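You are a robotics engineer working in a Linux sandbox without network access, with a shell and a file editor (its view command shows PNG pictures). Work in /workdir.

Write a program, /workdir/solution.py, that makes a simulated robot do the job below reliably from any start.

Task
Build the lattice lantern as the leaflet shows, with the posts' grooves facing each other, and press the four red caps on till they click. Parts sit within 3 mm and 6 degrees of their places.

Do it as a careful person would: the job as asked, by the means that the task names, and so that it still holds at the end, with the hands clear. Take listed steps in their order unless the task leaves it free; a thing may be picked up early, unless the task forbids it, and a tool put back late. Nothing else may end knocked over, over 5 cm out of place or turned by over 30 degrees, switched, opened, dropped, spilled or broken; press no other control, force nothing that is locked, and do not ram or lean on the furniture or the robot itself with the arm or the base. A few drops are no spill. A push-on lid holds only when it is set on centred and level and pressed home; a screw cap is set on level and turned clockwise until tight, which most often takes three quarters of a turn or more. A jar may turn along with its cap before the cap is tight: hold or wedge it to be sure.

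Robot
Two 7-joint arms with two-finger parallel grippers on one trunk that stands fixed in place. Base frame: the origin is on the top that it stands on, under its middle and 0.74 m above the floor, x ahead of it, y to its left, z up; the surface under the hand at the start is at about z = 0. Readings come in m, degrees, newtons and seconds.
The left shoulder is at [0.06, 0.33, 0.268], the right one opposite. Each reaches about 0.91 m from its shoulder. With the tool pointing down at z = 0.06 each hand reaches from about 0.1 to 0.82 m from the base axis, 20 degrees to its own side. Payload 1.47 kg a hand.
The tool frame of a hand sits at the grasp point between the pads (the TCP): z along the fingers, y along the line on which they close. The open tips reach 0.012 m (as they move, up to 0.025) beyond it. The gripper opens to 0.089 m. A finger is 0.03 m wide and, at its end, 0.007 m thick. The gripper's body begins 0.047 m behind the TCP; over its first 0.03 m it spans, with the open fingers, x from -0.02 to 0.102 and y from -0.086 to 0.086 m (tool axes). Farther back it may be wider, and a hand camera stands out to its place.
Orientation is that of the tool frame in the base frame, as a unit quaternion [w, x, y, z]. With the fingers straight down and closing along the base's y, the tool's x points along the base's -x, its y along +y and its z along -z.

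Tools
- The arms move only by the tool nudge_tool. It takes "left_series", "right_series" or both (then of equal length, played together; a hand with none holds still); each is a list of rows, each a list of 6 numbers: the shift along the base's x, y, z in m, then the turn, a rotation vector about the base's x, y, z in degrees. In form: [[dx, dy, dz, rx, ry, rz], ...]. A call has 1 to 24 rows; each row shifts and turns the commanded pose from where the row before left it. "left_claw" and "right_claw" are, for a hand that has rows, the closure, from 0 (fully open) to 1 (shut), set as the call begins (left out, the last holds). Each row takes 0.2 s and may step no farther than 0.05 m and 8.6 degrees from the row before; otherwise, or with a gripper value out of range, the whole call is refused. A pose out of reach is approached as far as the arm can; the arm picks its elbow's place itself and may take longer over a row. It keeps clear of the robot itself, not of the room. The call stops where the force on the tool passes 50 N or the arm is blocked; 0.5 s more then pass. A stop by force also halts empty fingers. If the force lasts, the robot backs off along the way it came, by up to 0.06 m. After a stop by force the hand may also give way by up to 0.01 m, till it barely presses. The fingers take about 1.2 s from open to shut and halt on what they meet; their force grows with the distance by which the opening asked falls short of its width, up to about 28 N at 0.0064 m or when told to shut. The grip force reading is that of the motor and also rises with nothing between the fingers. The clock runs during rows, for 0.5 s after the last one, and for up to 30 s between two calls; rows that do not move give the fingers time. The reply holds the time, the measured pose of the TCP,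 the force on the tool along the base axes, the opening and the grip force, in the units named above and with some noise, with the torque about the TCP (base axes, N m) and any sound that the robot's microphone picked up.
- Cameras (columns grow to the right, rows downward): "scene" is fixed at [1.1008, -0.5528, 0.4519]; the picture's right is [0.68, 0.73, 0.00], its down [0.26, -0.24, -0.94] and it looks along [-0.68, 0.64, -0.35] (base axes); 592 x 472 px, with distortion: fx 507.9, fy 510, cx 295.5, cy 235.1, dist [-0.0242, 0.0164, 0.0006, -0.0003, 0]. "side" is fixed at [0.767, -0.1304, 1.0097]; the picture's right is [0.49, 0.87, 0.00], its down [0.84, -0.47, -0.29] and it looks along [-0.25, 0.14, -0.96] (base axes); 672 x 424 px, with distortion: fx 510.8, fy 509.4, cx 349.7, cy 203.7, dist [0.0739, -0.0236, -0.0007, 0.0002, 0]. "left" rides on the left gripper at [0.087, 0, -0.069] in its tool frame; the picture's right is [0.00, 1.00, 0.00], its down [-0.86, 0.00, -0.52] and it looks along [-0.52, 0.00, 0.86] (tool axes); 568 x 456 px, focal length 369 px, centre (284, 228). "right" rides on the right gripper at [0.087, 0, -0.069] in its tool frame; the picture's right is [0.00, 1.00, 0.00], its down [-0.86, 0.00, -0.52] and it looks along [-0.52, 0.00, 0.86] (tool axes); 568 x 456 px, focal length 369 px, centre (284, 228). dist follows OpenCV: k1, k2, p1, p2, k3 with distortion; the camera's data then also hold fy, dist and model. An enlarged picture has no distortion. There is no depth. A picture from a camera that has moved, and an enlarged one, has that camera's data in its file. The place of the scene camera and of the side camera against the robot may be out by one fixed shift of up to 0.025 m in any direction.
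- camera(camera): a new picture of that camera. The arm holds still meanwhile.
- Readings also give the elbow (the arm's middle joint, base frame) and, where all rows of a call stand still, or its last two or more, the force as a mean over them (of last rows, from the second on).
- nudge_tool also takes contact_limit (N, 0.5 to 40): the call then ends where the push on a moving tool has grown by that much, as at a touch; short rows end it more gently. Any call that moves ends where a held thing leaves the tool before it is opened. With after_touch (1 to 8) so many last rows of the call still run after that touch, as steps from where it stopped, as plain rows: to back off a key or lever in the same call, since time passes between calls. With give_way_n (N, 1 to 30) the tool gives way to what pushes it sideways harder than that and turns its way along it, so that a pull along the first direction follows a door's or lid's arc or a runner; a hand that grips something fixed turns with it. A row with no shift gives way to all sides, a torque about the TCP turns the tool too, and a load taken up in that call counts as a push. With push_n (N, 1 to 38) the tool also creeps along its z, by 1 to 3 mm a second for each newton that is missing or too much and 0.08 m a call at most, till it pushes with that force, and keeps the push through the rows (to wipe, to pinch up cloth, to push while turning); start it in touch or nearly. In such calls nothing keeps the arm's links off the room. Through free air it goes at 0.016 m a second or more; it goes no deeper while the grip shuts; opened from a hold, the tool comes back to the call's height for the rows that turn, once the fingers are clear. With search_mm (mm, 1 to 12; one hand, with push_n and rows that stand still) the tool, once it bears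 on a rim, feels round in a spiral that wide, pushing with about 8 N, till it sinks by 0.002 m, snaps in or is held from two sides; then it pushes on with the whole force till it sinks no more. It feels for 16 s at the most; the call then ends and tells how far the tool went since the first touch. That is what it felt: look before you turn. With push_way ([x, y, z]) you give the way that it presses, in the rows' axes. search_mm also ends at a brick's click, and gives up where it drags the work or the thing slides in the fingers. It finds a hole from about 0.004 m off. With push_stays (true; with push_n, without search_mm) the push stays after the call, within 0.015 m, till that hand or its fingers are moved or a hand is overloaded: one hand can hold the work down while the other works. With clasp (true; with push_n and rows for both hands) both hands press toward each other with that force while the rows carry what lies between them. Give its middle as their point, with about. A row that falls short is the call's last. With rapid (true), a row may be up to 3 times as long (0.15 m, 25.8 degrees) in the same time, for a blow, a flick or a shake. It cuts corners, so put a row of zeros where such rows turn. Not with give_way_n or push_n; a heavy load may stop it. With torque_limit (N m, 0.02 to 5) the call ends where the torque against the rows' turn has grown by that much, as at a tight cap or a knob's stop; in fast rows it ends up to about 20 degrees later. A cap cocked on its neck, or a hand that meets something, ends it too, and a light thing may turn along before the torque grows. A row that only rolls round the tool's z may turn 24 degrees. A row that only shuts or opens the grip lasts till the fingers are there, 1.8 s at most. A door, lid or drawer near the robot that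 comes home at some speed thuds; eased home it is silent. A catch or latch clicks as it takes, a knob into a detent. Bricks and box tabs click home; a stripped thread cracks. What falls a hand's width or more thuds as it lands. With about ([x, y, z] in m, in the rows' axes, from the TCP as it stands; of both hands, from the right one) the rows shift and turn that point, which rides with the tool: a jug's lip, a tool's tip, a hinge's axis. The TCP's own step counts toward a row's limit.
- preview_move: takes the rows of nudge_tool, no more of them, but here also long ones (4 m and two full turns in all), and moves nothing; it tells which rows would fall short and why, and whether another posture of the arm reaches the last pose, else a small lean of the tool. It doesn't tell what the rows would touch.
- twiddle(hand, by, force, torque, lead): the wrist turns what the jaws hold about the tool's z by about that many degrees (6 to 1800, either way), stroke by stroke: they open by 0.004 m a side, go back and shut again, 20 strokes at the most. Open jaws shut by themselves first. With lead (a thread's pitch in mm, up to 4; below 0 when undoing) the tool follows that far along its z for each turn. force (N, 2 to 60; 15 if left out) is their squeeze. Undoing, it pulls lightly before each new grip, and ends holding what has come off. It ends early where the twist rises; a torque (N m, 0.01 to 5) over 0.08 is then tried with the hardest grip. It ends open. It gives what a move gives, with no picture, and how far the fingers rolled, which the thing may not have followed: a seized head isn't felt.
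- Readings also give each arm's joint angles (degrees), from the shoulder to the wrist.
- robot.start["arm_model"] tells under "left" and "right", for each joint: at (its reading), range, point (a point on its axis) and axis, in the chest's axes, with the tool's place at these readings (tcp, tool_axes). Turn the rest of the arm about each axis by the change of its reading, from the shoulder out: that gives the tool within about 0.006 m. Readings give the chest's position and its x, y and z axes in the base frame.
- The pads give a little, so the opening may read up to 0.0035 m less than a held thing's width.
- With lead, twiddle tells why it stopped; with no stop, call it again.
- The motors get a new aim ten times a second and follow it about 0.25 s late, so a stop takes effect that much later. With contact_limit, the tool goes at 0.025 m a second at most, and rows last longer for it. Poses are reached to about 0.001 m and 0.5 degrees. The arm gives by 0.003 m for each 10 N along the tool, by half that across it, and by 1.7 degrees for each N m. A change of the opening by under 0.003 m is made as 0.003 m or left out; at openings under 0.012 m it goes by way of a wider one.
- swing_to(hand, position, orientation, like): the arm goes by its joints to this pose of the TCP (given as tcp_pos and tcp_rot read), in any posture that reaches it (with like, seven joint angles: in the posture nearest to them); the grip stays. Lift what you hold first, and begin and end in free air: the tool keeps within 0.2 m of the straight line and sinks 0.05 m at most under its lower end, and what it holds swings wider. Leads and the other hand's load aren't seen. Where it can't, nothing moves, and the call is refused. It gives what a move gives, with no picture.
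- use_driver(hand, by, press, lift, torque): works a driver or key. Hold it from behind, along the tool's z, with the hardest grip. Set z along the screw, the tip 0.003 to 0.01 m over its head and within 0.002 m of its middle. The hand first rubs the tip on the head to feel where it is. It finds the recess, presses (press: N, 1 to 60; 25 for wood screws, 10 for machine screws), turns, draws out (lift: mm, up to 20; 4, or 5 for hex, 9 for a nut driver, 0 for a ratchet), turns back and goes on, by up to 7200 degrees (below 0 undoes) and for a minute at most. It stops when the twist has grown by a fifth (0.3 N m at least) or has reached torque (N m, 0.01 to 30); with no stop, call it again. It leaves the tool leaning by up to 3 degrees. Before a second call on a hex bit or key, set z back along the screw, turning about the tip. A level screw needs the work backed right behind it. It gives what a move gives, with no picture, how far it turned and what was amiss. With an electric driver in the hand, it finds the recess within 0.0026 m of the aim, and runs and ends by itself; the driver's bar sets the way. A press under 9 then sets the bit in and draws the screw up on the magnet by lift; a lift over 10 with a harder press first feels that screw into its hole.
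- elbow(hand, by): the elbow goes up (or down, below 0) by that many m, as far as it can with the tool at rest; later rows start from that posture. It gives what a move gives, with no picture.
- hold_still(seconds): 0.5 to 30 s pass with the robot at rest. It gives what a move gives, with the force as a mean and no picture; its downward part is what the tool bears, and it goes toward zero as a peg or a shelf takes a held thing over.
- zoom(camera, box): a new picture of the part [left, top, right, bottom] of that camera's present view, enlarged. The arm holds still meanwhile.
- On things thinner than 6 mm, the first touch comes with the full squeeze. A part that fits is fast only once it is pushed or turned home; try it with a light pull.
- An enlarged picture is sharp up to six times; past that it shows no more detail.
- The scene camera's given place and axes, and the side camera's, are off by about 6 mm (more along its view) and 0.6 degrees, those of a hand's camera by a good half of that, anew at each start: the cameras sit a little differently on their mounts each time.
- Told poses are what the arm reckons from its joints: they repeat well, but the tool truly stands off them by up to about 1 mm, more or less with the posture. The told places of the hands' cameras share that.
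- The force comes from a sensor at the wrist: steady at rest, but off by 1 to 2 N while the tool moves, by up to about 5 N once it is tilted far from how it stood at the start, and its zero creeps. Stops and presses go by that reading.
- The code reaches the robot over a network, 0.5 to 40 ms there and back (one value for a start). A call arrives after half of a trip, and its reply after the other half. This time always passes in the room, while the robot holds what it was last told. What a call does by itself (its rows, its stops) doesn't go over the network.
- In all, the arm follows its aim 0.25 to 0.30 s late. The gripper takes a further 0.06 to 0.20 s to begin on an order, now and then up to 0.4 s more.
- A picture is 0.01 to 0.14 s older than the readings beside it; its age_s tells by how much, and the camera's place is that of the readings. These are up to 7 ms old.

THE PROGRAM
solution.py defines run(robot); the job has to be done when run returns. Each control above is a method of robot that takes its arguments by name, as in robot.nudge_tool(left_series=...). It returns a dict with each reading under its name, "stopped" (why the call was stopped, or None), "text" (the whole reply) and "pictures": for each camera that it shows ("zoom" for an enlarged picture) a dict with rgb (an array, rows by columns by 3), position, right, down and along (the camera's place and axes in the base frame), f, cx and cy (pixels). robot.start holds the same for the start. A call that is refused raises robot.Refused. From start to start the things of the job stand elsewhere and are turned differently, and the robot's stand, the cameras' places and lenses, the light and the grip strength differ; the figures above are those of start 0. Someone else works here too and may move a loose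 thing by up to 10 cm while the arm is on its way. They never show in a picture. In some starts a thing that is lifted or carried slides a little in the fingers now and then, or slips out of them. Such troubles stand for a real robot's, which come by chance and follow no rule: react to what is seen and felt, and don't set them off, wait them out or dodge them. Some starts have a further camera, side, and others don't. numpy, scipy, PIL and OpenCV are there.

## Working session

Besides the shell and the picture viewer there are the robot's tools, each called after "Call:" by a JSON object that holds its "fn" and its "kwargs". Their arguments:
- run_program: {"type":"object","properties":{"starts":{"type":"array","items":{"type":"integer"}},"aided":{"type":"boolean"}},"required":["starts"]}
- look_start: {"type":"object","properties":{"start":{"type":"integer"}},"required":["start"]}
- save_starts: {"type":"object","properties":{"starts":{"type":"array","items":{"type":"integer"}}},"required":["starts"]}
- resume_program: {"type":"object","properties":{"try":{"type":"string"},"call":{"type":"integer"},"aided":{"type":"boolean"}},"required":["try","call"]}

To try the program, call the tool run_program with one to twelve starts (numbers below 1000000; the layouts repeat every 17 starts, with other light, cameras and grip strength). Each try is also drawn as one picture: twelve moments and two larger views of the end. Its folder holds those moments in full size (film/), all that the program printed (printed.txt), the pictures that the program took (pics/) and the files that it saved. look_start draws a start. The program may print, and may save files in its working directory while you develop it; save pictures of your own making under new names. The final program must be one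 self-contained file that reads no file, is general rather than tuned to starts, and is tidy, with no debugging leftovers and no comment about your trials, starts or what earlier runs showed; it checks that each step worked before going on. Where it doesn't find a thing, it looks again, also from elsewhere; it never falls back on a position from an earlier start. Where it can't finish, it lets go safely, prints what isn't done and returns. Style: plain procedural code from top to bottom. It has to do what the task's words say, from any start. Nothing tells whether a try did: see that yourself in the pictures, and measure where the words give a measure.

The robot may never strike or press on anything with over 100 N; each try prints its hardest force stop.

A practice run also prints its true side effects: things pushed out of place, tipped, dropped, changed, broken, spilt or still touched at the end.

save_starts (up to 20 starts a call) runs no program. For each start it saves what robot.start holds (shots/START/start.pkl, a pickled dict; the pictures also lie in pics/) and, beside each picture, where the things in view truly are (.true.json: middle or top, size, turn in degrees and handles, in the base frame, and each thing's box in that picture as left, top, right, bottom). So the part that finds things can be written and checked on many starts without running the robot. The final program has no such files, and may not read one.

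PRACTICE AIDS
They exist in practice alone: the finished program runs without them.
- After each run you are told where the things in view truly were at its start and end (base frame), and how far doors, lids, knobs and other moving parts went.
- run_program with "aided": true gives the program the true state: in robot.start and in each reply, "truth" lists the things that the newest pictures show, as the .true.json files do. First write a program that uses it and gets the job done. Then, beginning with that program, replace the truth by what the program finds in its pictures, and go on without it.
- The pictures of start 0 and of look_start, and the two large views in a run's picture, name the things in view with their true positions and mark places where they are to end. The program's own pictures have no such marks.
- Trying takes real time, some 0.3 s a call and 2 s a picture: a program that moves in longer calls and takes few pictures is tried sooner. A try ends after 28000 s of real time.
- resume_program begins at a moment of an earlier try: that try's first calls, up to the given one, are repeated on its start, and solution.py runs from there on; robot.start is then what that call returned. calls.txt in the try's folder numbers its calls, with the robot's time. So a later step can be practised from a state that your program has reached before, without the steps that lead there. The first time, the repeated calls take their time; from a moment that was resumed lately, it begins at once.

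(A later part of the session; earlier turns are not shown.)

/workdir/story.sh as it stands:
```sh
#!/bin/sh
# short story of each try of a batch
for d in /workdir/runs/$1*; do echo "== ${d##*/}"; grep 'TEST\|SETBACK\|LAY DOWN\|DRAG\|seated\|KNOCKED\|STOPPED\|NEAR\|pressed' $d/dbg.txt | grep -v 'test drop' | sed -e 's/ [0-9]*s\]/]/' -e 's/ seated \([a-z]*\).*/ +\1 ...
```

Call:
{"fn": "run_program", "kwargs": {"starts": [106,109,110,112,114,115,117,118,102,104,105,107]}}

```text
start 106: the program ran to its end; ended at 1900 s after 1329 calls; force stops 0; side effects: none; picture: runs/028_start106/film.png
truly, at the start (base frame, m): oak lantern base middle [0.422, 0.015, 0.029], turned 90.0 degrees; red candle cup middle [0.598, -0.202, 0.024], turned -113.0 degrees; battery candle middle [0.61, -0.28, 0.037], turned 30.0 degrees; grooved walnut post middle [0.543, -0.31, 0.096], turned 90.0 degrees; lattice panel middle [0.49, 0.32, 0.064], turned 90.0 degrees; maple rail middle [0.337, 0.213, 0.022], turned 53.0 degrees; grooved walnut post middle [0.489, -0.31, 0.096], turned 90.0 degrees; lattice panel middle [0.442, 0.32, 0.064], turned 90.0 degrees; maple rail middle [0.394, 0.18, 0.022], turned 90.0 degrees; grooved walnut post middle [0.435, -0.31, 0.096], turned 90.0 degrees; lattice panel middle [0.394, 0.32, 0.064], turned 90.0 degrees; maple rail middle [0.442, 0.18, 0.022], turned 90.0 degrees; grooved walnut post middle [0.381, -0.31, 0.096], turned 90.0 degrees; lattice panel middle [0.346, 0.32, 0.064], turned 90.0 degrees; maple rail middle [0.641, 0.219, 0.007], turned -89.0 degrees; oak top frame middle [0.407, -0.168, 0.017], turned 90.0 degrees
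truly, at the end (base frame, m): oak lantern base middle [0.423, 0.015, 0.029], turned 90.0 degrees; red candle cup middle [0.423, 0.016, 0.05], turned 98.0 degrees; battery candle middle [0.423, 0.016, 0.076], turned -58.0 degrees; grooved walnut post middle [0.369, -0.039, 0.098], turned 0.0 degrees; lattice panel middle [0.424, 0.07, 0.086], turned 0.0 degrees; maple rail middle [0.369, 0.016, 0.145], turned -90.0 degrees; grooved walnut post middle [0.369, 0.07, 0.098], turned -90.0 degrees; lattice panel middle [0.477, 0.016, 0.086], turned -90.0 degrees; maple rail middle [0.477, 0.016, 0.145], turned -90.0 degrees; grooved walnut post middle [0.477, 0.069, 0.098], turned -180.0 degrees; lattice panel middle [0.424, -0.039, 0.086], turned 0.0 degrees; maple rail middle [0.423, -0.039, 0.145], turned 180.0 degrees; grooved walnut post middle [0.477, -0.039, 0.098], turned 90.0 degrees; lattice panel middle [0.369, 0.016, 0.086], turned -90.0 degrees; maple rail middle [0.423, 0.07, 0.145], turned 180.0 degrees; oak top frame middle [0.423, 0.016, 0.161], turned 180.0 degrees
The lantern is built.
real 2981 cpu 379 calls 1329 sim 1899.6

start 109: the program ran to its end; ended at 2650 s after 1483 calls; force stops 0; side effects: none; picture: runs/028_start109/film.png
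truly, at the start (base frame, m): oak lantern base middle [0.425, -0.08, 0.029], turned 90.0 degrees; red candle cup middle [0.586, -0.262, 0.024], turned 163.0 degrees; battery candle middle [0.555, -0.164, 0.037], turned 150.0 degrees; grooved walnut post middle [0.546, -0.405, 0.096], turned 90.0 degrees; lattice panel middle [0.492, 0.225, 0.064], turned 90.0 degrees; maple rail middle [0.273, 0.049, 0.007], turned -83.0 degrees; grooved walnut post middle [0.492, -0.405, 0.096], turned 90.0 degrees; lattice panel middle [0.444, 0.225, 0.064], turned 90.0 degrees; maple rail middle [0.374, 0.101, 0.022], turned -173.0 degrees; grooved walnut post middle [0.438, -0.405, 0.096], turned 90.0 degrees; lattice panel middle [0.396, 0.225, 0.064], turned 90.0 degrees; maple rail middle [0.608, 0.06, 0.022], turned 107.0 degrees; grooved walnut post middle [0.384, -0.405, 0.096], turned 90.0 degrees; lattice panel middle [0.348, 0.225, 0.064], turned 90.0 degrees; maple rail middle [0.492, 0.085, 0.022], turned 90.0 degrees; oak top frame middle [0.41, -0.263, 0.017], turned 90.0 degrees
truly, at the end (base frame, m): oak lantern base middle [0.425, -0.08, 0.029], turned 90.0 degrees; red candle cup middle [0.425, -0.08, 0.05], turned 101.0 degrees; battery candle middle [0.425, -0.081, 0.076], turned 88.0 degrees; grooved walnut post middle [0.371, -0.026, 0.098], turned -92.0 degrees; lattice panel middle [0.425, -0.026, 0.086], turned 1.0 degrees; maple rail middle [0.255, 0.151, 0.007], turned -64.0 degrees; grooved walnut post middle [0.371, -0.134, 0.098], turned 0.0 degrees; lattice panel middle [0.426, -0.135, 0.086], turned 0.0 degrees; maple rail middle [0.479, -0.081, 0.145], turned 90.0 degrees; grooved walnut post middle [0.479, -0.026, 0.098], turned -180.0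 degrees; lattice panel middle [0.371, -0.08, 0.086], turned 90.0 degrees; maple rail middle [0.425, -0.027, 0.145], turned 0.0 degrees; grooved walnut post middle [0.479, -0.134, 0.098], turned 90.0 degrees; lattice panel middle [0.479, -0.08, 0.086], turned -90.0 degrees; maple rail middle [0.371, -0.081, 0.145], turned -90.0 degrees; oak top frame middle [0.41, -0.263, 0.017], turned 90.0 degrees
Trying again: the cup has moved.
Trying again: the cup is not where it was.
Trying again: no rail can be gripped where it lies.
Trying again: no rail can be gripped where it lies.
Trying again: no rail can be gripped where it lies.
Trying again: no rail can be gripped where it lies.
Trying again: no rail can be gripped where it lies.
Trying again: no rail can be gripped where it lies.
Trying again: no rail can be gripped where it lies.
Trying again: no rail can be gripped where it lies.
Trying again: no rail can be gripped where it lies.
Trying again: no rail can be gripped where it lies.
Trying again: no rail can be gripped where it lies.
Trying again: no rail can be gripped where it lies.
Trying again: no rail can be gripped where it lies.
Trying again: no rail can be gripped where it lies.
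Trying again: no rail can be gripped where it lies.
Trying again: no rail can be gripped where it lies.
test ends
real 6313 cpu 3461 calls 1483 sim 2650.1

start 110: the program ran to its end; ended at 1923 s after 1328 calls; force stops 0; side effects: none; picture: runs/028_start110/film.png
truly, at the start (base frame, m): oak lantern base middle [0.425, 0.02, 0.029], turned 90.0 degrees; red candle cup middle [0.628, -0.203, 0.024], turned -127.0 degrees; battery candle middle [0.674, -0.118, 0.019], turned 91.0 degrees; grooved walnut post middle [0.546, -0.305, 0.096], turned 90.0 degrees; lattice panel middle [0.492, 0.325, 0.064], turned 90.0 degrees; maple rail middle [0.327, 0.13, 0.022], turned 166.0 degrees; grooved walnut post middle [0.492, -0.305, 0.096], turned 90.0 degrees; lattice panel middle [0.444, 0.325, 0.064], turned 90.0 degrees; maple rail middle [0.396, 0.185, 0.022], turned 90.0 degrees; grooved walnut post middle [0.438, -0.305, 0.096], turned 90.0 degrees; lattice panel middle [0.396, 0.325, 0.064], turned 90.0 degrees; maple rail middle [0.444, 0.185, 0.022], turned 90.0 degrees; grooved walnut post middle [0.384, -0.305, 0.096], turned 90.0 degrees; lattice panel middle [0.348, 0.325, 0.064], turned 90.0 degrees; maple rail middle [0.638, 0.166, 0.02], turned 122.0 degrees; oak top frame middle [0.41, -0.163, 0.017], turned 90.0 degrees
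truly, at the end (base frame, m): oak lantern base middle [0.426, 0.02, 0.029], turned 90.0 degrees; red candle cup middle [0.426, 0.02, 0.05], turned -38.0 degrees; battery candle middle [0.426, 0.019, 0.076], turned -164.0 degrees; grooved walnut post middle [0.372, 0.074, 0.098], turned -90.0 degrees; lattice panel middle [0.48, 0.019, 0.086], turned 90.0 degrees; maple rail middle [0.48, 0.019, 0.145], turned -90.0 degrees; grooved walnut post middle [0.48, -0.034, 0.098], turned 90.0 degrees; lattice panel middle [0.426, -0.035, 0.086], turned 0.0 degrees; maple rail middle [0.426, 0.074, 0.145], turned -180.0 degrees; grooved walnut post middle [0.48, 0.074, 0.098], turned 180.0 degrees; lattice panel middle [0.426, 0.074, 0.086], turned 0.0 degrees; maple rail middle [0.426, -0.035, 0.145], turned 180.0 degrees; grooved walnut post middle [0.372, -0.034, 0.098], turned 0.0 degrees; lattice panel middle [0.371, 0.019, 0.086], turned 90.0 degrees; maple rail middle [0.371, 0.019, 0.145], turned -90.0 degrees; oak top frame middle [0.426, 0.019, 0.161], turned -90.0 degrees
Trying again: the frame has moved.
Trying again: the frame lies otherwise than it seemed.
The lantern is built.
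real 2969 cpu 343 calls 1328 sim 1923.4

start 112: the program ran to its end; ended at 1808 s after 1283 calls; force stops 0; side effects: none; picture: runs/028_start112/film.png
truly, at the start (base frame, m): oak lantern base middle [0.425, 0.02, 0.029], turned 90.0 degrees; red candle cup middle [0.639, -0.348, 0.02], turned 26.0 degrees; battery candle middle [0.551, -0.089, 0.037], turned 88.0 degrees; grooved walnut post middle [0.546, -0.305, 0.096], turned 90.0 degrees; lattice panel middle [0.492, 0.325, 0.064], turned 90.0 degrees; maple rail middle [0.311, 0.208, 0.022], turned -62.0 degrees; grooved walnut post middle [0.492, -0.305, 0.096], turned 90.0 degrees; lattice panel middle [0.444, 0.325, 0.064], turned 90.0 degrees; maple rail middle [0.402, 0.153, 0.022], turned 18.0 degrees; grooved walnut post middle [0.438, -0.305, 0.096], turned 90.0 degrees; lattice panel middle [0.396, 0.325, 0.064], turned 90.0 degrees; maple rail middle [0.574, 0.199, 0.022], turned -134.0 degrees; grooved walnut post middle [0.384, -0.305, 0.096], turned 90.0 degrees; lattice panel middle [0.348, 0.325, 0.064], turned 90.0 degrees; maple rail middle [0.492, 0.185, 0.022], turned 90.0 degrees; oak top frame middle [0.41, -0.163, 0.017], turned 90.0 degrees
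truly, at the end (base frame, m): oak lantern base middle [0.426, 0.02, 0.029], turned 90.0 degrees; red candle cup middle [0.426, 0.02, 0.05], turned -38.0 degrees; battery candle middle [0.426, 0.021, 0.076], turned -62.0 degrees; grooved walnut post middle [0.372, -0.034, 0.098], turned 0.0 degrees; lattice panel middle [0.427, 0.074, 0.086], turned 0.0 degrees; maple rail middle [0.481, 0.02, 0.145], turned 90.0 degrees; grooved walnut post middle [0.372, 0.074, 0.098], turned -90.0 degrees; lattice panel middle [0.372, 0.021, 0.086], turned 90.0 degrees; maple rail middle [0.426, 0.074, 0.145], turned 180.0 degrees; grooved walnut post middle [0.48, 0.074, 0.098], turned 180.0 degrees; lattice panel middle [0.427, -0.034, 0.086], turned -180.0 degrees; maple rail middle [0.372, 0.02, 0.145], turned 90.0 degrees; grooved walnut post middle [0.48, -0.034, 0.098], turned 90.0 degrees; lattice panel middle [0.481, 0.021, 0.086], turned 90.0 degrees; maple rail middle [0.427, -0.034, 0.145], turned -180.0 degrees; oak top frame middle [0.427, 0.02, 0.161], turned -180.0 degrees
Trying again: the post lies otherwise than it seemed.
Trying again: the fingers met something beside the frame.
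Trying again: the frame lies otherwise than it seemed.
Trying again: the cap lies otherwise than it seemed.
The lantern is built.
real 2776 cpu 340 calls 1283 sim 1807.8

start 114: the program ran to its end; ended at 2141 s after 1395 calls; force stops 0; side effects: none; picture: runs/028_start114/film.png
truly, at the start (base frame, m): oak lantern base middle [0.475, 0.17, 0.029], turned 90.0 degrees; red candle cup middle [0.615, -0.04, 0.024], turned 90.0 degrees; battery candle middle [0.604, 0.086, 0.037], turned -56.0 degrees; grooved walnut post middle [0.596, -0.155, 0.096], turned 90.0 degrees; lattice panel middle [0.542, 0.475, 0.064], turned 90.0 degrees; maple rail middle [0.398, 0.335, 0.022], turned 90.0 degrees; grooved walnut post middle [0.542, -0.155, 0.096], turned 90.0 degrees; lattice panel middle [0.494, 0.475, 0.064], turned 90.0 degrees; maple rail middle [0.33, 0.143, 0.007], turned -92.0 degrees; grooved walnut post middle [0.488, -0.155, 0.096], turned 90.0 degrees; lattice panel middle [0.446, 0.475, 0.064], turned 90.0 degrees; maple rail middle [0.472, 0.346, 0.022], turned 120.0 degrees; grooved walnut post middle [0.434, -0.155, 0.096], turned 90.0 degrees; lattice panel middle [0.398, 0.475, 0.064], turned 90.0 degrees; maple rail middle [0.57, 0.321, 0.022], turned -171.0 degrees; oak top frame middle [0.46, -0.013, 0.017], turned 90.0 degrees
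truly, at the end (base frame, m): oak lantern base middle [0.476, 0.171, 0.029], turned 90.0 degrees; red candle cup middle [0.476, 0.17, 0.05], turned -119.0 degrees; battery candle middle [0.476, 0.17, 0.076], turned -145.0 degrees; grooved walnut post middle [0.53, 0.117, 0.098], turned 90.0 degrees; lattice panel middle [0.422, 0.17, 0.086], turned -90.0 degrees; maple rail middle [0.422, 0.17, 0.145], turned 90.0 degrees; grooved walnut post middle [0.422, 0.116, 0.098], turned 0.0 degrees; lattice panel middle [0.53, 0.171, 0.086], turned 90.0 degrees; maple rail middle [0.477, 0.116, 0.145], turned 180.0 degrees; grooved walnut post middle [0.422, 0.225, 0.098], turned -89.0 degrees; lattice panel middle [0.477, 0.116, 0.086], turned 0.0 degrees; maple rail middle [0.53, 0.17, 0.145], turned 90.0 degrees; grooved walnut post middle [0.53, 0.225, 0.098], turned -180.0 degrees; lattice panel middle [0.476, 0.225, 0.086], turned -180.0 degrees; maple rail middle [0.475, 0.225, 0.145], turned -180.0 degrees; oak top frame middle [0.476, 0.17, 0.161], turned 90.0 degrees
Trying again: the rail lies otherwise than it seemed.
Trying again: the cap has slid in the fingers.
The lantern is built.
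real 3228 cpu 467 calls 1395 sim 2140.6

start 115: the program ran to its end; ended at 2067 s after 1462 calls; force stops 0; side effects: none; picture: runs/028_start115/film.png
truly, at the start (base frame, m): oak lantern base middle [0.456, 0.067, 0.029], turned 45.0 degrees; red candle cup middle [0.443, -0.214, 0.024], turned 142.0 degrees; battery candle middle [0.509, -0.134, 0.037], turned -78.0 degrees; grooved walnut post middle [0.312, -0.248, 0.096], turned 45.0 degrees; lattice panel middle [0.719, 0.235, 0.064], turned 45.0 degrees; maple rail middle [0.549, 0.404, 0.01], turned 88.0 degrees; grooved walnut post middle [0.274, -0.21, 0.096], turned 45.0 degrees; lattice panel middle [0.685, 0.269, 0.064], turned 45.0 degrees; maple rail middle [0.552, 0.204, 0.022], turned 45.0 degrees; grooved walnut post middle [0.235, -0.172, 0.096], turned 45.0 degrees; lattice panel middle [0.651, 0.303, 0.064], turned 45.0 degrees; maple rail middle [0.586, 0.17, 0.022], turned 45.0 degrees; grooved walnut post middle [0.197, -0.134, 0.096], turned 45.0 degrees; lattice panel middle [0.617, 0.337, 0.064], turned 45.0 degrees; maple rail middle [0.615, 0.11, 0.022], turned 84.0 degrees; oak top frame middle [0.316, -0.052, 0.017], turned 45.0 degrees
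truly, at the end (base frame, m): oak lantern base middle [0.458, 0.067, 0.029], turned 45.0 degrees; red candle cup middle [0.458, 0.067, 0.05], turned 141.0 degrees; battery candle middle [0.459, 0.067, 0.076], turned -137.0 degrees; grooved walnut post middle [0.458, -0.01, 0.098], turned 45.0 degrees; lattice panel middle [0.42, 0.028, 0.086], turned 135.0 degrees; maple rail middle [0.496, 0.106, 0.145], turned -45.0 degrees; grooved walnut post middle [0.381, 0.067, 0.098], turned -45.0 degrees; lattice panel middle [0.497, 0.029, 0.086], turned -135.0 degrees; maple rail middle [0.42, 0.105, 0.145], turned 45.0 degrees; grooved walnut post middle [0.534, 0.067, 0.098], turned 135.0 degrees; lattice panel middle [0.42, 0.105, 0.086], turned 45.0 degrees; maple rail middle [0.496, 0.029, 0.145], turned -135.0 degrees; grooved walnut post middle [0.457, 0.143, 0.098], turned -135.0 degrees; lattice panel middle [0.496, 0.105, 0.086], turned 135.0 degrees; maple rail middle [0.42, 0.028, 0.145], turned 135.0 degrees; oak top frame middle [0.458, 0.067, 0.161], turned -44.0 degrees
Trying again: the cup has moved.
Trying again: the cup is not where it was.
Trying again: the post lies otherwise than it seemed.
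Trying again: the post has slid in the fingers.
Trying again: the arm was stopped on its way.
Trying again: the cap has slid in the fingers.
Trying again: the arm was stopped on its way.
Trying again: the cap lies otherwise than it seemed.
Trying again: the fingers met something beside the cap.
The lantern is built.
real 3304 cpu 411 calls 1462 sim 2067.4

start 117: the program ran to its end; ended at 1814 s after 1349 calls; force stops 0; side effects: none; picture: runs/028_start117/film.png
truly, at the start (base frame, m): oak lantern base middle [0.475, 0.17, 0.029], turned 90.0 degrees; red candle cup middle [0.679, -0.089, 0.024], turned 34.0 degrees; battery candle middle [0.605, 0.299, 0.037], turned 138.0 degrees; grooved walnut post middle [0.596, -0.155, 0.096], turned 90.0 degrees; lattice panel middle [0.542, 0.475, 0.064], turned 90.0 degrees; maple rail middle [0.398, 0.335, 0.022], turned 90.0 degrees; grooved walnut post middle [0.542, -0.155, 0.096], turned 90.0 degrees; lattice panel middle [0.494, 0.475, 0.064], turned 90.0 degrees; maple rail middle [0.446, 0.335, 0.022], turned 90.0 degrees; grooved walnut post middle [0.488, -0.155, 0.096], turned 90.0 degrees; lattice panel middle [0.446, 0.475, 0.064], turned 90.0 degrees; maple rail middle [0.494, 0.335, 0.022], turned 90.0 degrees; grooved walnut post middle [0.434, -0.155, 0.096], turned 90.0 degrees; lattice panel middle [0.398, 0.475, 0.064], turned 90.0 degrees; maple rail middle [0.542, 0.335, 0.022], turned 90.0 degrees; oak top frame middle [0.46, -0.013, 0.017], turned 90.0 degrees
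truly, at the end (base frame, m): oak lantern base middle [0.476, 0.17, 0.029], turned 90.0 degrees; red candle cup middle [0.476, 0.17, 0.05], turned 159.0 degrees; battery candle middle [0.476, 0.169, 0.076], turned 19.0 degrees; grooved walnut post middle [0.53, 0.115, 0.098], turned 90.0 degrees; lattice panel middle [0.53, 0.169, 0.086], turned -90.0 degrees; maple rail middle [0.476, 0.115, 0.145], turned 0.0 degrees; grooved walnut post middle [0.422, 0.116, 0.098], turned 0.0 degrees; lattice panel middle [0.422, 0.169, 0.086], turned -90.0 degrees; maple rail middle [0.476, 0.224, 0.145], turned 0.0 degrees; grooved walnut post middle [0.422, 0.224, 0.098], turned -90.0 degrees; lattice panel middle [0.477, 0.115, 0.086], turned 0.0 degrees; maple rail middle [0.422, 0.17, 0.145], turned 91.0 degrees; grooved walnut post middle [0.53, 0.224, 0.098], turned -180.0 degrees; lattice panel middle [0.476, 0.223, 0.086], turned 0.0 degrees; maple rail middle [0.53, 0.169, 0.145], turned 90.0 degrees; oak top frame middle [0.476, 0.17, 0.161], turned 180.0 degrees
Trying again: the rail lies otherwise than it seemed.
Trying again: the frame has left the fingers.
The lantern is built.
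real 2755 cpu 288 calls 1349 sim 1814.4

start 118: the program ran to its end; ended at 1854 s after 1325 calls; force stops 0; side effects: none; picture: runs/028_start118/film.png
truly, at the start (base frame, m): oak lantern base middle [0.472, 0.165, 0.029], turned 90.0 degrees; red candle cup middle [0.636, -0.033, 0.024], turned -107.0 degrees; battery candle middle [0.613, 0.041, 0.037], turned 90.0 degrees; grooved walnut post middle [0.595, -0.159, 0.096], turned 90.0 degrees; lattice panel middle [0.538, 0.47, 0.064], turned 90.0 degrees; maple rail middle [0.354, 0.23, 0.022], turned -91.0 degrees; grooved walnut post middle [0.541, -0.16, 0.096], turned 90.0 degrees; lattice panel middle [0.49, 0.47, 0.064], turned 90.0 degrees; maple rail middle [0.442, 0.33, 0.022], turned 90.0 degrees; grooved walnut post middle [0.487, -0.16, 0.096], turned 90.0 degrees; lattice panel middle [0.442, 0.47, 0.064], turned 90.0 degrees; maple rail middle [0.49, 0.33, 0.022], turned 90.0 degrees; grooved walnut post middle [0.433, -0.16, 0.096], turned 90.0 degrees; lattice panel middle [0.394, 0.47, 0.064], turned 90.0 degrees; maple rail middle [0.561, 0.305, 0.022], turned 86.0 degrees; oak top frame middle [0.458, -0.018, 0.017], turned 90.0 degrees
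truly, at the end (base frame, m): oak lantern base middle [0.473, 0.165, 0.029], turned 90.0 degrees; red candle cup middle [0.473, 0.164, 0.05], turned 44.0 degrees; battery candle middle [0.474, 0.164, 0.076], turned 89.0 degrees; grooved walnut post middle [0.419, 0.11, 0.098], turned 0.0 degrees; lattice panel middle [0.473, 0.11, 0.086], turned 0.0 degrees; maple rail middle [0.527, 0.164, 0.145], turned 90.0 degrees; grooved walnut post middle [0.527, 0.111, 0.098], turned 90.0 degrees; lattice panel middle [0.527, 0.164, 0.086], turned 90.0 degrees; maple rail middle [0.473, 0.218, 0.145], turned 1.0 degrees; grooved walnut post middle [0.419, 0.218, 0.098], turned -89.0 degrees; lattice panel middle [0.473, 0.218, 0.086], turned 0.0 degrees; maple rail middle [0.419, 0.164, 0.145], turned 90.0 degrees; grooved walnut post middle [0.527, 0.219, 0.098], turned -180.0 degrees; lattice panel middle [0.419, 0.164, 0.086], turned -90.0 degrees; maple rail middle [0.473, 0.111, 0.145], turned 0.0 degrees; oak top frame middle [0.473, 0.165, 0.161], turned 180.0 degrees
Trying again: the post lies otherwise than it seemed.
Trying again: the cap has slid in the fingers.
Trying again: the cap has slid in the fingers.
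The lantern is built.
real 3014 cpu 380 calls 1323 sim 1853.6

start 102: the program ran to its end; ended at 1762 s after 1245 calls; force stops 0; side effects: none; picture: runs/028_start102/film.png
truly, at the start (base frame, m): oak lantern base middle [0.425, 0.02, 0.029], turned 90.0 degrees; red candle cup middle [0.608, -0.182, 0.024], turned 73.0 degrees; battery candle middle [0.624, 0.195, 0.037], turned 99.0 degrees; grooved walnut post middle [0.546, -0.305, 0.096], turned 90.0 degrees; lattice panel middle [0.492, 0.325, 0.064], turned 90.0 degrees; maple rail middle [0.271, 0.29, 0.017], turned -146.0 degrees; grooved walnut post middle [0.492, -0.305, 0.096], turned 90.0 degrees; lattice panel middle [0.444, 0.325, 0.064], turned 90.0 degrees; maple rail middle [0.411, 0.187, 0.022], turned 81.0 degrees; grooved walnut post middle [0.438, -0.305, 0.096], turned 90.0 degrees; lattice panel middle [0.396, 0.325, 0.064], turned 90.0 degrees; maple rail middle [0.555, -0.106, 0.022], turned 178.0 degrees; grooved walnut post middle [0.384, -0.305, 0.096], turned 90.0 degrees; lattice panel middle [0.348, 0.325, 0.064], turned 90.0 degrees; maple rail middle [0.538, 0.191, 0.022], turned 92.0 degrees; oak top frame middle [0.41, -0.163, 0.017], turned 90.0 degrees
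truly, at the end (base frame, m): oak lantern base middle [0.426, 0.02, 0.029], turned 90.0 degrees; red candle cup middle [0.426, 0.02, 0.05], turned -107.0 degrees; battery candle middle [0.427, 0.02, 0.076], turned 69.0 degrees; grooved walnut post middle [0.372, 0.074, 0.098], turned -90.0 degrees; lattice panel middle [0.371, 0.019, 0.086], turned 90.0 degrees; maple rail middle [0.371, 0.019, 0.145], turned -90.0 degrees; grooved walnut post middle [0.372, -0.034, 0.098], turned 0.0 degrees; lattice panel middle [0.426, -0.034, 0.086], turned 0.0 degrees; maple rail middle [0.48, 0.019, 0.145], turned 90.0 degrees; grooved walnut post middle [0.48, 0.074, 0.098], turned 180.0 degrees; lattice panel middle [0.48, 0.019, 0.086], turned -90.0 degrees; maple rail middle [0.426, -0.034, 0.145], turned 180.0 degrees; grooved walnut post middle [0.48, -0.034, 0.098], turned 90.0 degrees; lattice panel middle [0.426, 0.074, 0.086], turned 180.0 degrees; maple rail middle [0.426, 0.074, 0.145], turned 0.0 degrees; oak top frame middle [0.426, 0.02, 0.161], turned 0.0 degrees
The lantern is built.
real 2688 cpu 320 calls 1244 sim 1761.8

start 104: the program ran to its end; ended at 1889 s after 1347 calls; force stops 0; side effects: none; picture: runs/028_start104/film.png
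truly, at the start (base frame, m): oak lantern base middle [0.425, 0.02, 0.029], turned 90.0 degrees; red candle cup middle [0.622, -0.301, 0.024], turned -87.0 degrees; battery candle middle [0.617, 0.13, 0.037], turned -128.0 degrees; grooved walnut post middle [0.546, -0.305, 0.096], turned 90.0 degrees; lattice panel middle [0.492, 0.325, 0.064], turned 90.0 degrees; maple rail middle [0.379, 0.202, 0.022], turned -62.0 degrees; grooved walnut post middle [0.492, -0.305, 0.096], turned 90.0 degrees; lattice panel middle [0.444, 0.325, 0.064], turned 90.0 degrees; maple rail middle [0.304, 0.2, 0.022], turned 105.0 degrees; grooved walnut post middle [0.438, -0.305, 0.096], turned 90.0 degrees; lattice panel middle [0.396, 0.325, 0.064], turned 90.0 degrees; maple rail middle [0.452, 0.21, 0.022], turned -79.0 degrees; grooved walnut post middle [0.384, -0.305, 0.096], turned 90.0 degrees; lattice panel middle [0.348, 0.325, 0.064], turned 90.0 degrees; maple rail middle [0.519, 0.176, 0.022], turned -79.0 degrees; oak top frame middle [0.41, -0.163, 0.017], turned 90.0 degrees
truly, at the end (base frame, m): oak lantern base middle [0.426, 0.02, 0.029], turned 90.0 degrees; red candle cup middle [0.426, 0.02, 0.05], turned -27.0 degrees; battery candle middle [0.427, 0.02, 0.076], turned -159.0 degrees; grooved walnut post middle [0.372, 0.074, 0.098], turned -90.0 degrees; lattice panel middle [0.426, -0.034, 0.086], turned -180.0 degrees; maple rail middle [0.426, 0.074, 0.145], turned -180.0 degrees; grooved walnut post middle [0.372, -0.034, 0.098], turned 0.0 degrees; lattice panel middle [0.426, 0.074, 0.086], turned 180.0 degrees; maple rail middle [0.48, 0.02, 0.145], turned 90.0 degrees; grooved walnut post middle [0.48, 0.074, 0.098], turned -180.0 degrees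; lattice panel middle [0.372, 0.019, 0.086], turned 90.0 degrees; maple rail middle [0.372, 0.019, 0.145], turned 90.0 degrees; grooved walnut post middle [0.48, -0.034, 0.098], turned 90.0 degrees; lattice panel middle [0.48, 0.02, 0.086], turned 90.0 degrees; maple rail middle [0.426, -0.034, 0.145], turned -180.0 degrees; oak top frame middle [0.426, 0.02, 0.161], turned -90.0 degrees
Trying again: the arm was stopped on its way.
Trying again: the frame has left the fingers.
Trying again: the frame is not felt where it was seen.
Trying again: the roof has slid in the fingers.
The lantern is built.
real 2890 cpu 350 calls 1347 sim 1888.8

start 105: the program ran to its end; ended at 1706 s after 1249 calls; force stops 0; side effects: none; picture: runs/028_start105/film.png
truly, at the start (base frame, m): oak lantern base middle [0.425, 0.02, 0.029], turned 90.0 degrees; red candle cup middle [0.626, -0.08, 0.024], turned 0.0 degrees; battery candle middle [0.625, -0.252, 0.037], turned 106.0 degrees; grooved walnut post middle [0.546, -0.305, 0.096], turned 90.0 degrees; lattice panel middle [0.492, 0.325, 0.064], turned 90.0 degrees; maple rail middle [0.307, 0.068, 0.022], turned -73.0 degrees; grooved walnut post middle [0.492, -0.305, 0.096], turned 90.0 degrees; lattice panel middle [0.444, 0.325, 0.064], turned 90.0 degrees; maple rail middle [0.264, 0.318, 0.01], turned 132.0 degrees; grooved walnut post middle [0.438, -0.305, 0.096], turned 90.0 degrees; lattice panel middle [0.396, 0.325, 0.064], turned 90.0 degrees; maple rail middle [0.457, 0.419, 0.022], turned -4.0 degrees; grooved walnut post middle [0.384, -0.305, 0.096], turned 90.0 degrees; lattice panel middle [0.348, 0.325, 0.064], turned 90.0 degrees; maple rail middle [0.464, 0.2, 0.022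], turned -173.0 degrees; oak top frame middle [0.41, -0.163, 0.017], turned 90.0 degrees
truly, at the end (base frame, m): oak lantern base middle [0.426, 0.02, 0.029], turned 90.0 degrees; red candle cup middle [0.426, 0.019, 0.05], turned -1.0 degrees; battery candle middle [0.426, 0.019, 0.076], turned 76.0 degrees; grooved walnut post middle [0.371, 0.074, 0.098], turned -90.0 degrees; lattice panel middle [0.372, 0.019, 0.086], turned 90.0 degrees; maple rail middle [0.48, 0.019, 0.145], turned -90.0 degrees; grooved walnut post middle [0.372, -0.034, 0.098], turned 0.0 degrees; lattice panel middle [0.426, 0.074, 0.086], turned 0.0 degrees; maple rail middle [0.426, -0.035, 0.145], turned 180.0 degrees; grooved walnut post middle [0.48, -0.034, 0.098], turned 90.0 degrees; lattice panel middle [0.426, -0.035, 0.086], turned 0.0 degrees; maple rail middle [0.426, 0.074, 0.145], turned 180.0 degrees; grooved walnut post middle [0.48, 0.074, 0.098], turned 180.0 degrees; lattice panel middle [0.48, 0.019, 0.086], turned -90.0 degrees; maple rail middle [0.371, 0.019, 0.145], turned 90.0 degrees; oak top frame middle [0.426, 0.019, 0.161], turned 90.0 degrees
Trying again: the post lies otherwise than it seemed.
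Trying again: the post lies otherwise than it seemed.
The lantern is built.
real 2525 cpu 297 calls 1249 sim 1706.1

start 107: the program ran to its end; ended at 1936 s after 1397 calls; force stops 0; side effects: none; picture: runs/028_start107/film.png
truly, at the start (base frame, m): oak lantern base middle [0.425, 0.02, 0.029], turned 90.0 degrees; red candle cup middle [0.623, -0.356, 0.024], turned 172.0 degrees; battery candle middle [0.509, 0.157, 0.037], turned 159.0 degrees; grooved walnut post middle [0.546, -0.305, 0.096], turned 90.0 degrees; lattice panel middle [0.492, 0.325, 0.064], turned 90.0 degrees; maple rail middle [0.348, 0.185, 0.022], turned 90.0 degrees; grooved walnut post middle [0.492, -0.305, 0.096], turned 90.0 degrees; lattice panel middle [0.444, 0.325, 0.064], turned 90.0 degrees; maple rail middle [0.306, 0.039, 0.022], turned -109.0 degrees; grooved walnut post middle [0.438, -0.305, 0.096], turned 90.0 degrees; lattice panel middle [0.396, 0.325, 0.064], turned 90.0 degrees; maple rail middle [0.444, 0.185, 0.022], turned 90.0 degrees; grooved walnut post middle [0.384, -0.305, 0.096], turned 90.0 degrees; lattice panel middle [0.348, 0.325, 0.064], turned 90.0 degrees; maple rail middle [0.446, 0.399, 0.022], turned 176.0 degrees; oak top frame middle [0.41, -0.163, 0.017], turned 90.0 degrees
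truly, at the end (base frame, m): oak lantern base middle [0.425, 0.02, 0.029], turned 90.0 degrees; red candle cup middle [0.426, 0.02, 0.05], turned 172.0 degrees; battery candle middle [0.427, 0.02, 0.076], turned 157.0 degrees; grooved walnut post middle [0.372, -0.034, 0.098], turned 0.0 degrees; lattice panel middle [0.426, 0.074, 0.086], turned 0.0 degrees; maple rail middle [0.426, -0.035, 0.145], turned 0.0 degrees; grooved walnut post middle [0.48, -0.034, 0.098], turned 90.0 degrees; lattice panel middle [0.48, 0.02, 0.086], turned -90.0 degrees; maple rail middle [0.371, 0.02, 0.145], turned -90.0 degrees; grooved walnut post middle [0.48, 0.074, 0.098], turned 180.0 degrees; lattice panel middle [0.371, 0.019, 0.086], turned 90.0 degrees; maple rail middle [0.48, 0.019, 0.145], turned 90.0 degrees; grooved walnut post middle [0.372, 0.074, 0.098], turned -90.0 degrees; lattice panel middle [0.426, -0.034, 0.086], turned 180.0 degrees; maple rail middle [0.426, 0.074, 0.145], turned 180.0 degrees; oak top frame middle [0.426, 0.019, 0.161], turned 180.0 degrees
Trying again: the arm was stopped on its way.
Trying again: the post has left the fingers.
Trying again: the panel has slid in the fingers.
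Trying again: the rail has moved.
Trying again: the rail lies otherwise than it seemed.
Trying again: the cap has left the fingers.
The lantern is built.
real 3058 cpu 440 calls 1394 sim 1935.9
```

```bash
cd /workdir && ./story.sh 028_start109 110; grep -n 'rail' runs/028_start109/dbg.txt | cut -c1-200 | head -80
```

```text
== 028_start109
[86] the cup has moved [94] the cup is not where it was [171] +cup [221] +candle [274] +post [326] +post [377] +post [428] +post [490] +panel [549] +panel [604] +panel [659] +panel [670] DRAG right (286 50 35|-112 -126 16) [ 0 20   0 ] [ 2 20   0 ] 8.1745 [688] DRAG left (291 53 31|-103 -117 31) [ 0 40   0 ] [ 0 40   0 ] 9.4715 [712] DRAG right (281 64 34|125 -111 -14) [  0 140    0 ] [  2 140    0 ] 11.4666 [790] +rail [845] +rail [899] +rail [899] no rail can be gripped where it lies [934] DRAG right (277 109 35|125 -111 -14) [  0 100    0 ] [-23 100   0 ] 9.4053 [956] no rail can be gripped where it lies [994] no rail can be gripped where it lies [1029] no rail can be gripped where it lies [1064] no rail can be gripped where it lies [1101] no rail can be gripped where it lies [1136] no rail can be gripped where it lies [1171] no rail can be gripped where it lies [1208] no rail can be gripped where it lies [1243] no rail can be gripped where it lies [1278] no rail can be gripped where it lies [1315] no rail can be gripped where it lies [1350] no rail can be gripped where it lies [1385] no rail can be gripped where it lies [1422] no rail can be gripped where it lies [1457] no rail can be gripped where it lies [1483] TEST FAILED rail 
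35:[70 92s]    scores rail [(1.83, 0), (1.79, 0), (1.72, 0), (1.66, 0), (1.52, 0.05), (1.42, 0.15), (1.26, 0.05)]
36:[70 92s] stock rail 4 of 4 (492.5 84.8 11.3|0.55 0.26 90.06) (374.2 101.4 11.6|2.59 0.23 7.29) (608.4 60.0 12.3|0.31 -0.07 106.93) (270.2 49.2 0.7|17.75 6.12 92.29)
66:[120 184s]    scores rail [(1.83, 0), (1.82, 0), (1.77, 0), (1.77, 0), (1.77, 0), (1.76, 0), (1.72, 0)]
67:[120 184s] stock rail 4 of 4 (492.6 84.8 12.1|0.40 -0.18 90.05) (608.0 61.0 14.1|0.57 -0.91 107.15) (374.4 101.1 11.5|1.56 -0.09 7.32) (269.3 49.1 -0.4|16.81 5.85 92.71)
263:[670 895s]    scores rail [(1.66, 0.05), (1.56, 0), (1.49, 0), (1.47, 0.1)]
264:[670 895s] measured rail (269.3 49.1 -0.4|16.81 5.85 92.71) -> (263.9 47.5 7.6|66.93 76.29 73.03) 
270:[688 936s]    scores rail [(1.9, 0.05), (1.61, 0), (1.34, 0), (1.33, 0)]
271:[688 936s] measured rail (266.0 67.5 7.6|66.93 76.29 73.03) -> (263.2 50.1 7.2|65.13 73.59 75.40) 
276:[712 988s]    scores rail [(1.77, 0.15), (1.57, 0.05), (1.54, 0.1), (1.53, 0)]
277:[712 988s] measured rail (263.3 90.1 7.2|65.13 73.59 75.40) -> (258.9 61.8 5.9|63.43 72.30 75.15) 
283:[733 1060s]    scores rail [(0.93, 0), (0.9, 0.05), (0.83, 0.1), (0.57, 0.05)]
284:[733 1060s] measured rail (261.6 201.8 5.9|63.43 72.30 75.15) -> (225.6 145.1 1.0|2.77 -0.45 6.75) 
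286:[733 1060s] FETCH rail right seat 1 cost 0.3522 hold (0.0 -0.0 27.9|180.00 -0.00 -0.00) open 0.0368
287:[744 1105s]    scores rail [(1.82, 0), (1.81, 0), (1.14, 0.05), (1.04, 0.15)]
288:[744 1105s] measured rail (374.4 101.1 11.5|1.56 -0.09 7.32) -> (374.7 100.8 12.4|1.09 0.07 7.12) 
292:[754 1118s] DELIVER rail seat 1 rise 0.0 q [ 31.   3.   0. 112.  -0.  65. 121.]
296:[766 1129s] seat rail sights [10.3  9.1  8.4  4.6  7.1  7.9  8.7] moved [-0.  -0.   0.1] 0.1546 base 
298:[770 1132s] hold rail ('(0.5 -0.0 -1.3|-0.18 0.70 0.16)', 1.69, 0.9) ('(0.5 -0.0 -1.3|-0.22 0.70 0.16)', 1.57, 0.9) (0.0 -0.0 -0.0|-0.03 0.01 0.00) 0.9005 
303:[790 1156s] seated rail [0.1 0.1 0.1] 0.4244 [(1.89, 0.99, 0), (1.84, 0.96, 0.05), (1.64, 0.93, 0.2)] 
305:[790 1156s] FETCH rail left seat 3 cost 1.0011 hold (0.0 -0.0 27.9|180.00 -0.00 -0.00) open 0.0198
306:[798 1196s]    scores rail [(1.84, 0), (1.78, 0), (1.11, 0.05), (0.94, 0.15)]
307:[798 1196s] measured rail (492.6 84.8 12.1|0.40 -0.18 90.05) -> (492.0 84.6 11.5|0.22 -1.53 89.97) 
311:[808 1208s] DELIVER rail seat 3 rise 0.0 q [-53.   8.   0. 105.  -0.  67.  37.]
315:[821 1222s] seat rail sights [10.3  9.1  9.1  5.   7.3  8.1  8.7] moved [-0.1 -0.2  0.1] -0.0087 base 
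317:[825 1226s] hold rail ('(-0.0 0.1 -1.2|0.46 0.18 0.02)', 1.67, 0.91) ('(-0.0 0.1 -1.2|0.61 0.21 0.03)', 1.55, 0.91) (0.0 -0.0 -0.0|0.16 0.04 0.01) 0.9108 
322:[845 1249s] seated rail [-0.3 -0.4 -0.2] 1.1049 [(1.85, 0.98, 0), (1.78, 0.97, 0.05), (1.63, 0.97, 0.2)] 
324:[845 1249s] FETCH rail left seat 2 cost 10.5479 hold (0.0 0.0 27.9|-0.00 -180.00 -0.00) open 0.0368
325:[853 1286s]    scores rail [(1.9, 0), (1.85, 0), (1.11, 0.05), (1.01, 0.15)]
326:[853 1286s] measured rail (608.0 61.0 14.1|0.57 -0.91 107.15) -> (608.2 59.6 11.9|-0.62 -0.43 106.92) 
330:[863 1298s] DELIVER rail seat 2 rise 0.0 q [-44.   7.   0. 106.  -0.  66. 136.]
334:[875 1310s] seat rail sights [10.3  9.1  9.4  4.8  7.5  8.1  8.8] moved [ 0.3 -0.2 -0.1] 0.2736 base 
336:[879 1313s] hold rail ('(-0.5 0.1 0.2|0.08 -0.31 -0.15)', 1.71, 0.81) ('(-0.4 0.3 0.4|0.05 -0.13 -0.39)', 1.61, 0.84) (-0.0 0.0 0.0|0.03 0.02 -0.04) 0.8224 
341:[899 1337s] seated rail [-0.5 -0.5  0.2] 1.0062 [(1.88, 0.96, 0), (1.82, 0.95, 0.05), (1.67, 0.95, 0.2)] 
343:[899 1337s] SETBACK no rail can be gripped where it lies
345:[925 1393s]    scores rail [(1.68, 0), (1.57, 0.05), (1.47, 0.15), (1.33, 0)]
346:[925 1393s] stock rail 1 of 1 (262.1 109.2 -1.8|7.05 -0.40 94.74)
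354:[934 1415s]    scores rail [(1.83, 0.05), (1.53, 0), (1.48, 0.1), (1.45, 0.1)]
355:[934 1415s] measured rail (262.1 109.2 -1.8|7.05 -0.40 94.74) -> (254.4 106.9 6.5|63.98 72.28 75.51) 
361:[956 1488s]    scores rail [(1.83, 0.05), (1.56, 0.1), (1.27, 0), (1.1, 0)]
362:[956 1488s] measured rail (230.8 207.0 6.5|63.98 72.28 75.51) -> (246.3 146.8 6.6|52.91 86.30 88.06) 
364:[956 1488s] SETBACK no rail can be gripped where it lies
366:[985 1550s]    scores rail [(1.61, 0), (1.59, 0), (1.51, 0.15), (1.51, 0.05)]
367:[985 1550s] stock rail 1 of 1 (246.4 146.7 6.4|55.47 87.68 87.61)
375:[994 1570s]    scores rail [(1.9, 0), (1.85, 0.05), (1.49, 0.1), (1.36, 0)]
376:[994 1570s] measured rail (246.4 146.7 6.4|55.47 87.68 87.61) -> (246.2 146.8 6.8|54.66 86.24 89.01) 
378:[994 1570s] SETBACK no rail can be gripped where it lies
380:[1020 1628s]    scores rail [(1.66, 0), (1.61, 0), (1.6, 0.05), (1.51, 0.15)]
381:[1020 1628s] stock rail 1 of 1 (247.0 147.1 8.0|53.28 89.19 86.32)
389:[1029 1648s]    scores rail [(1.89, 0), (1.85, 0.05), (1.53, 0), (1.52, 0.1)]
390:[1029 1648s] measured rail (247.0 147.1 8.0|53.28 89.19 86.32) -> (246.1 146.8 6.9|55.23 88.31 87.31) 
392:[1029 1648s] SETBACK no rail can be gripped where it lies
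394:[1055 1706s]    scores rail [(1.61, 0), (1.56, 0.05), (1.54, 0), (1.46, 0.15)]
395:[1055 1706s] stock rail 1 of 1 (246.8 146.9 6.7|54.83 87.83 87.72)
403:[1064 1729s]    scores rail [(1.84, 0), (1.78, 0.05), (1.61, 0), (1.15, 0)]
404:[1064 1729s] measured rail (246.8 146.9 6.7|54.83 87.83 87.72) -> (246.2 146.9 7.0|55.40 88.61 87.08) 
406:[1064 1729s] SETBACK no rail can be gripped where it lies
408:[1092 1792s]    scores rail [(1.6, 0), (1.59, 0), (1.57, 0.05), (1.51, 0.1)]
409:[1092 1792s] stock rail 1 of 1 (246.8 146.5 7.0|55.27 87.24 88.19)
417:[1101 1813s]    scores rail [(1.83, 0), (1.78, 0.05), (1.55, 0), (1.53, 0.1)]
418:[1101 1813s] measured rail (246.8 146.5 7.0|55.27 87.24 88.19) -> (246.3 146.8 5.6|54.23 90.07 84.67) 
420:[1101 1813s] SETBACK no rail can be gripped where it lies
422:[1127 1870s]    scores rail [(1.62, 0), (1.6, 0), (1.55, 0.05), (1.5, 0.1)]
423:[1127 1870s] stock rail 1 of 1 (253.8 152.2 2.7|14.34 -1.10 110.75)
431:[1136 1890s]    scores rail [(1.83, 0.05), (1.54, 0.1), (1.53, 0.1), (1.5, 0)]
432:[1136 1890s] measured rail (253.8 152.2 2.7|14.34 -1.10 110.75) -> (246.2 146.7 7.1|55.47 87.90 87.82) 
434:[1136 1890s] SETBACK no rail can be gripped where it lies
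436:[1162 1947s]    scores rail [(1.61, 0), (1.58, 0), (1.57, 0.05), (1.5, 0.1)]
437:[1162 1947s] stock rail 1 of 1 (246.7 146.9 6.8|55.00 87.53 87.87)
445:[1171 1969s]    scores rail [(1.89, 0), (1.84, 0.05), (1.51, 0.1), (1.35, 0)]
446:[1171 1969s] measured rail (246.7 146.9 6.8|55.00 87.53 87.87) -> (246.0 146.8 7.0|55.38 87.83 87.82) 
448:[1171 1969s] SETBACK no rail can be gripped where it lies
450:[1199 2030s]    scores rail [(1.61, 0), (1.6, 0), (1.56, 0.05), (1.46, 0.15)]
451:[1199 2030s] stock rail 1 of 1 (246.7 146.3 7.0|55.42 87.46 87.91)
459:[1208 2051s]    scores rail [(1.9, 0), (1.85, 0.05), (1.58, 0), (1.5, 0.1)]
460:[1208 2051s] measured rail (246.7 146.3 7.0|55.42 87.46 87.91) -> (246.0 146.8 6.9|55.06 87.64 87.80) 
462:[1208 2051s] SETBACK no rail can be gripped where it lies
464:[1234 2107s]    scores rail [(1.62, 0), (1.61, 0), (1.57, 0.05), (1.48, 0.15)]
465:[1234 2107s] stock rail 1 of 1 (253.8 151.8 2.0|12.63 0.16 111.79)
473:[1243 2127s]    scores rail [(1.86, 0.05), (1.59, 0), (1.59, 0), (1.52, 0.1)]
474:[1243 2127s] measured rail (253.8 151.8 2.0|12.63 0.16 111.79) -> (246.2 146.7 7.0|54.59 86.25 88.97) 
```

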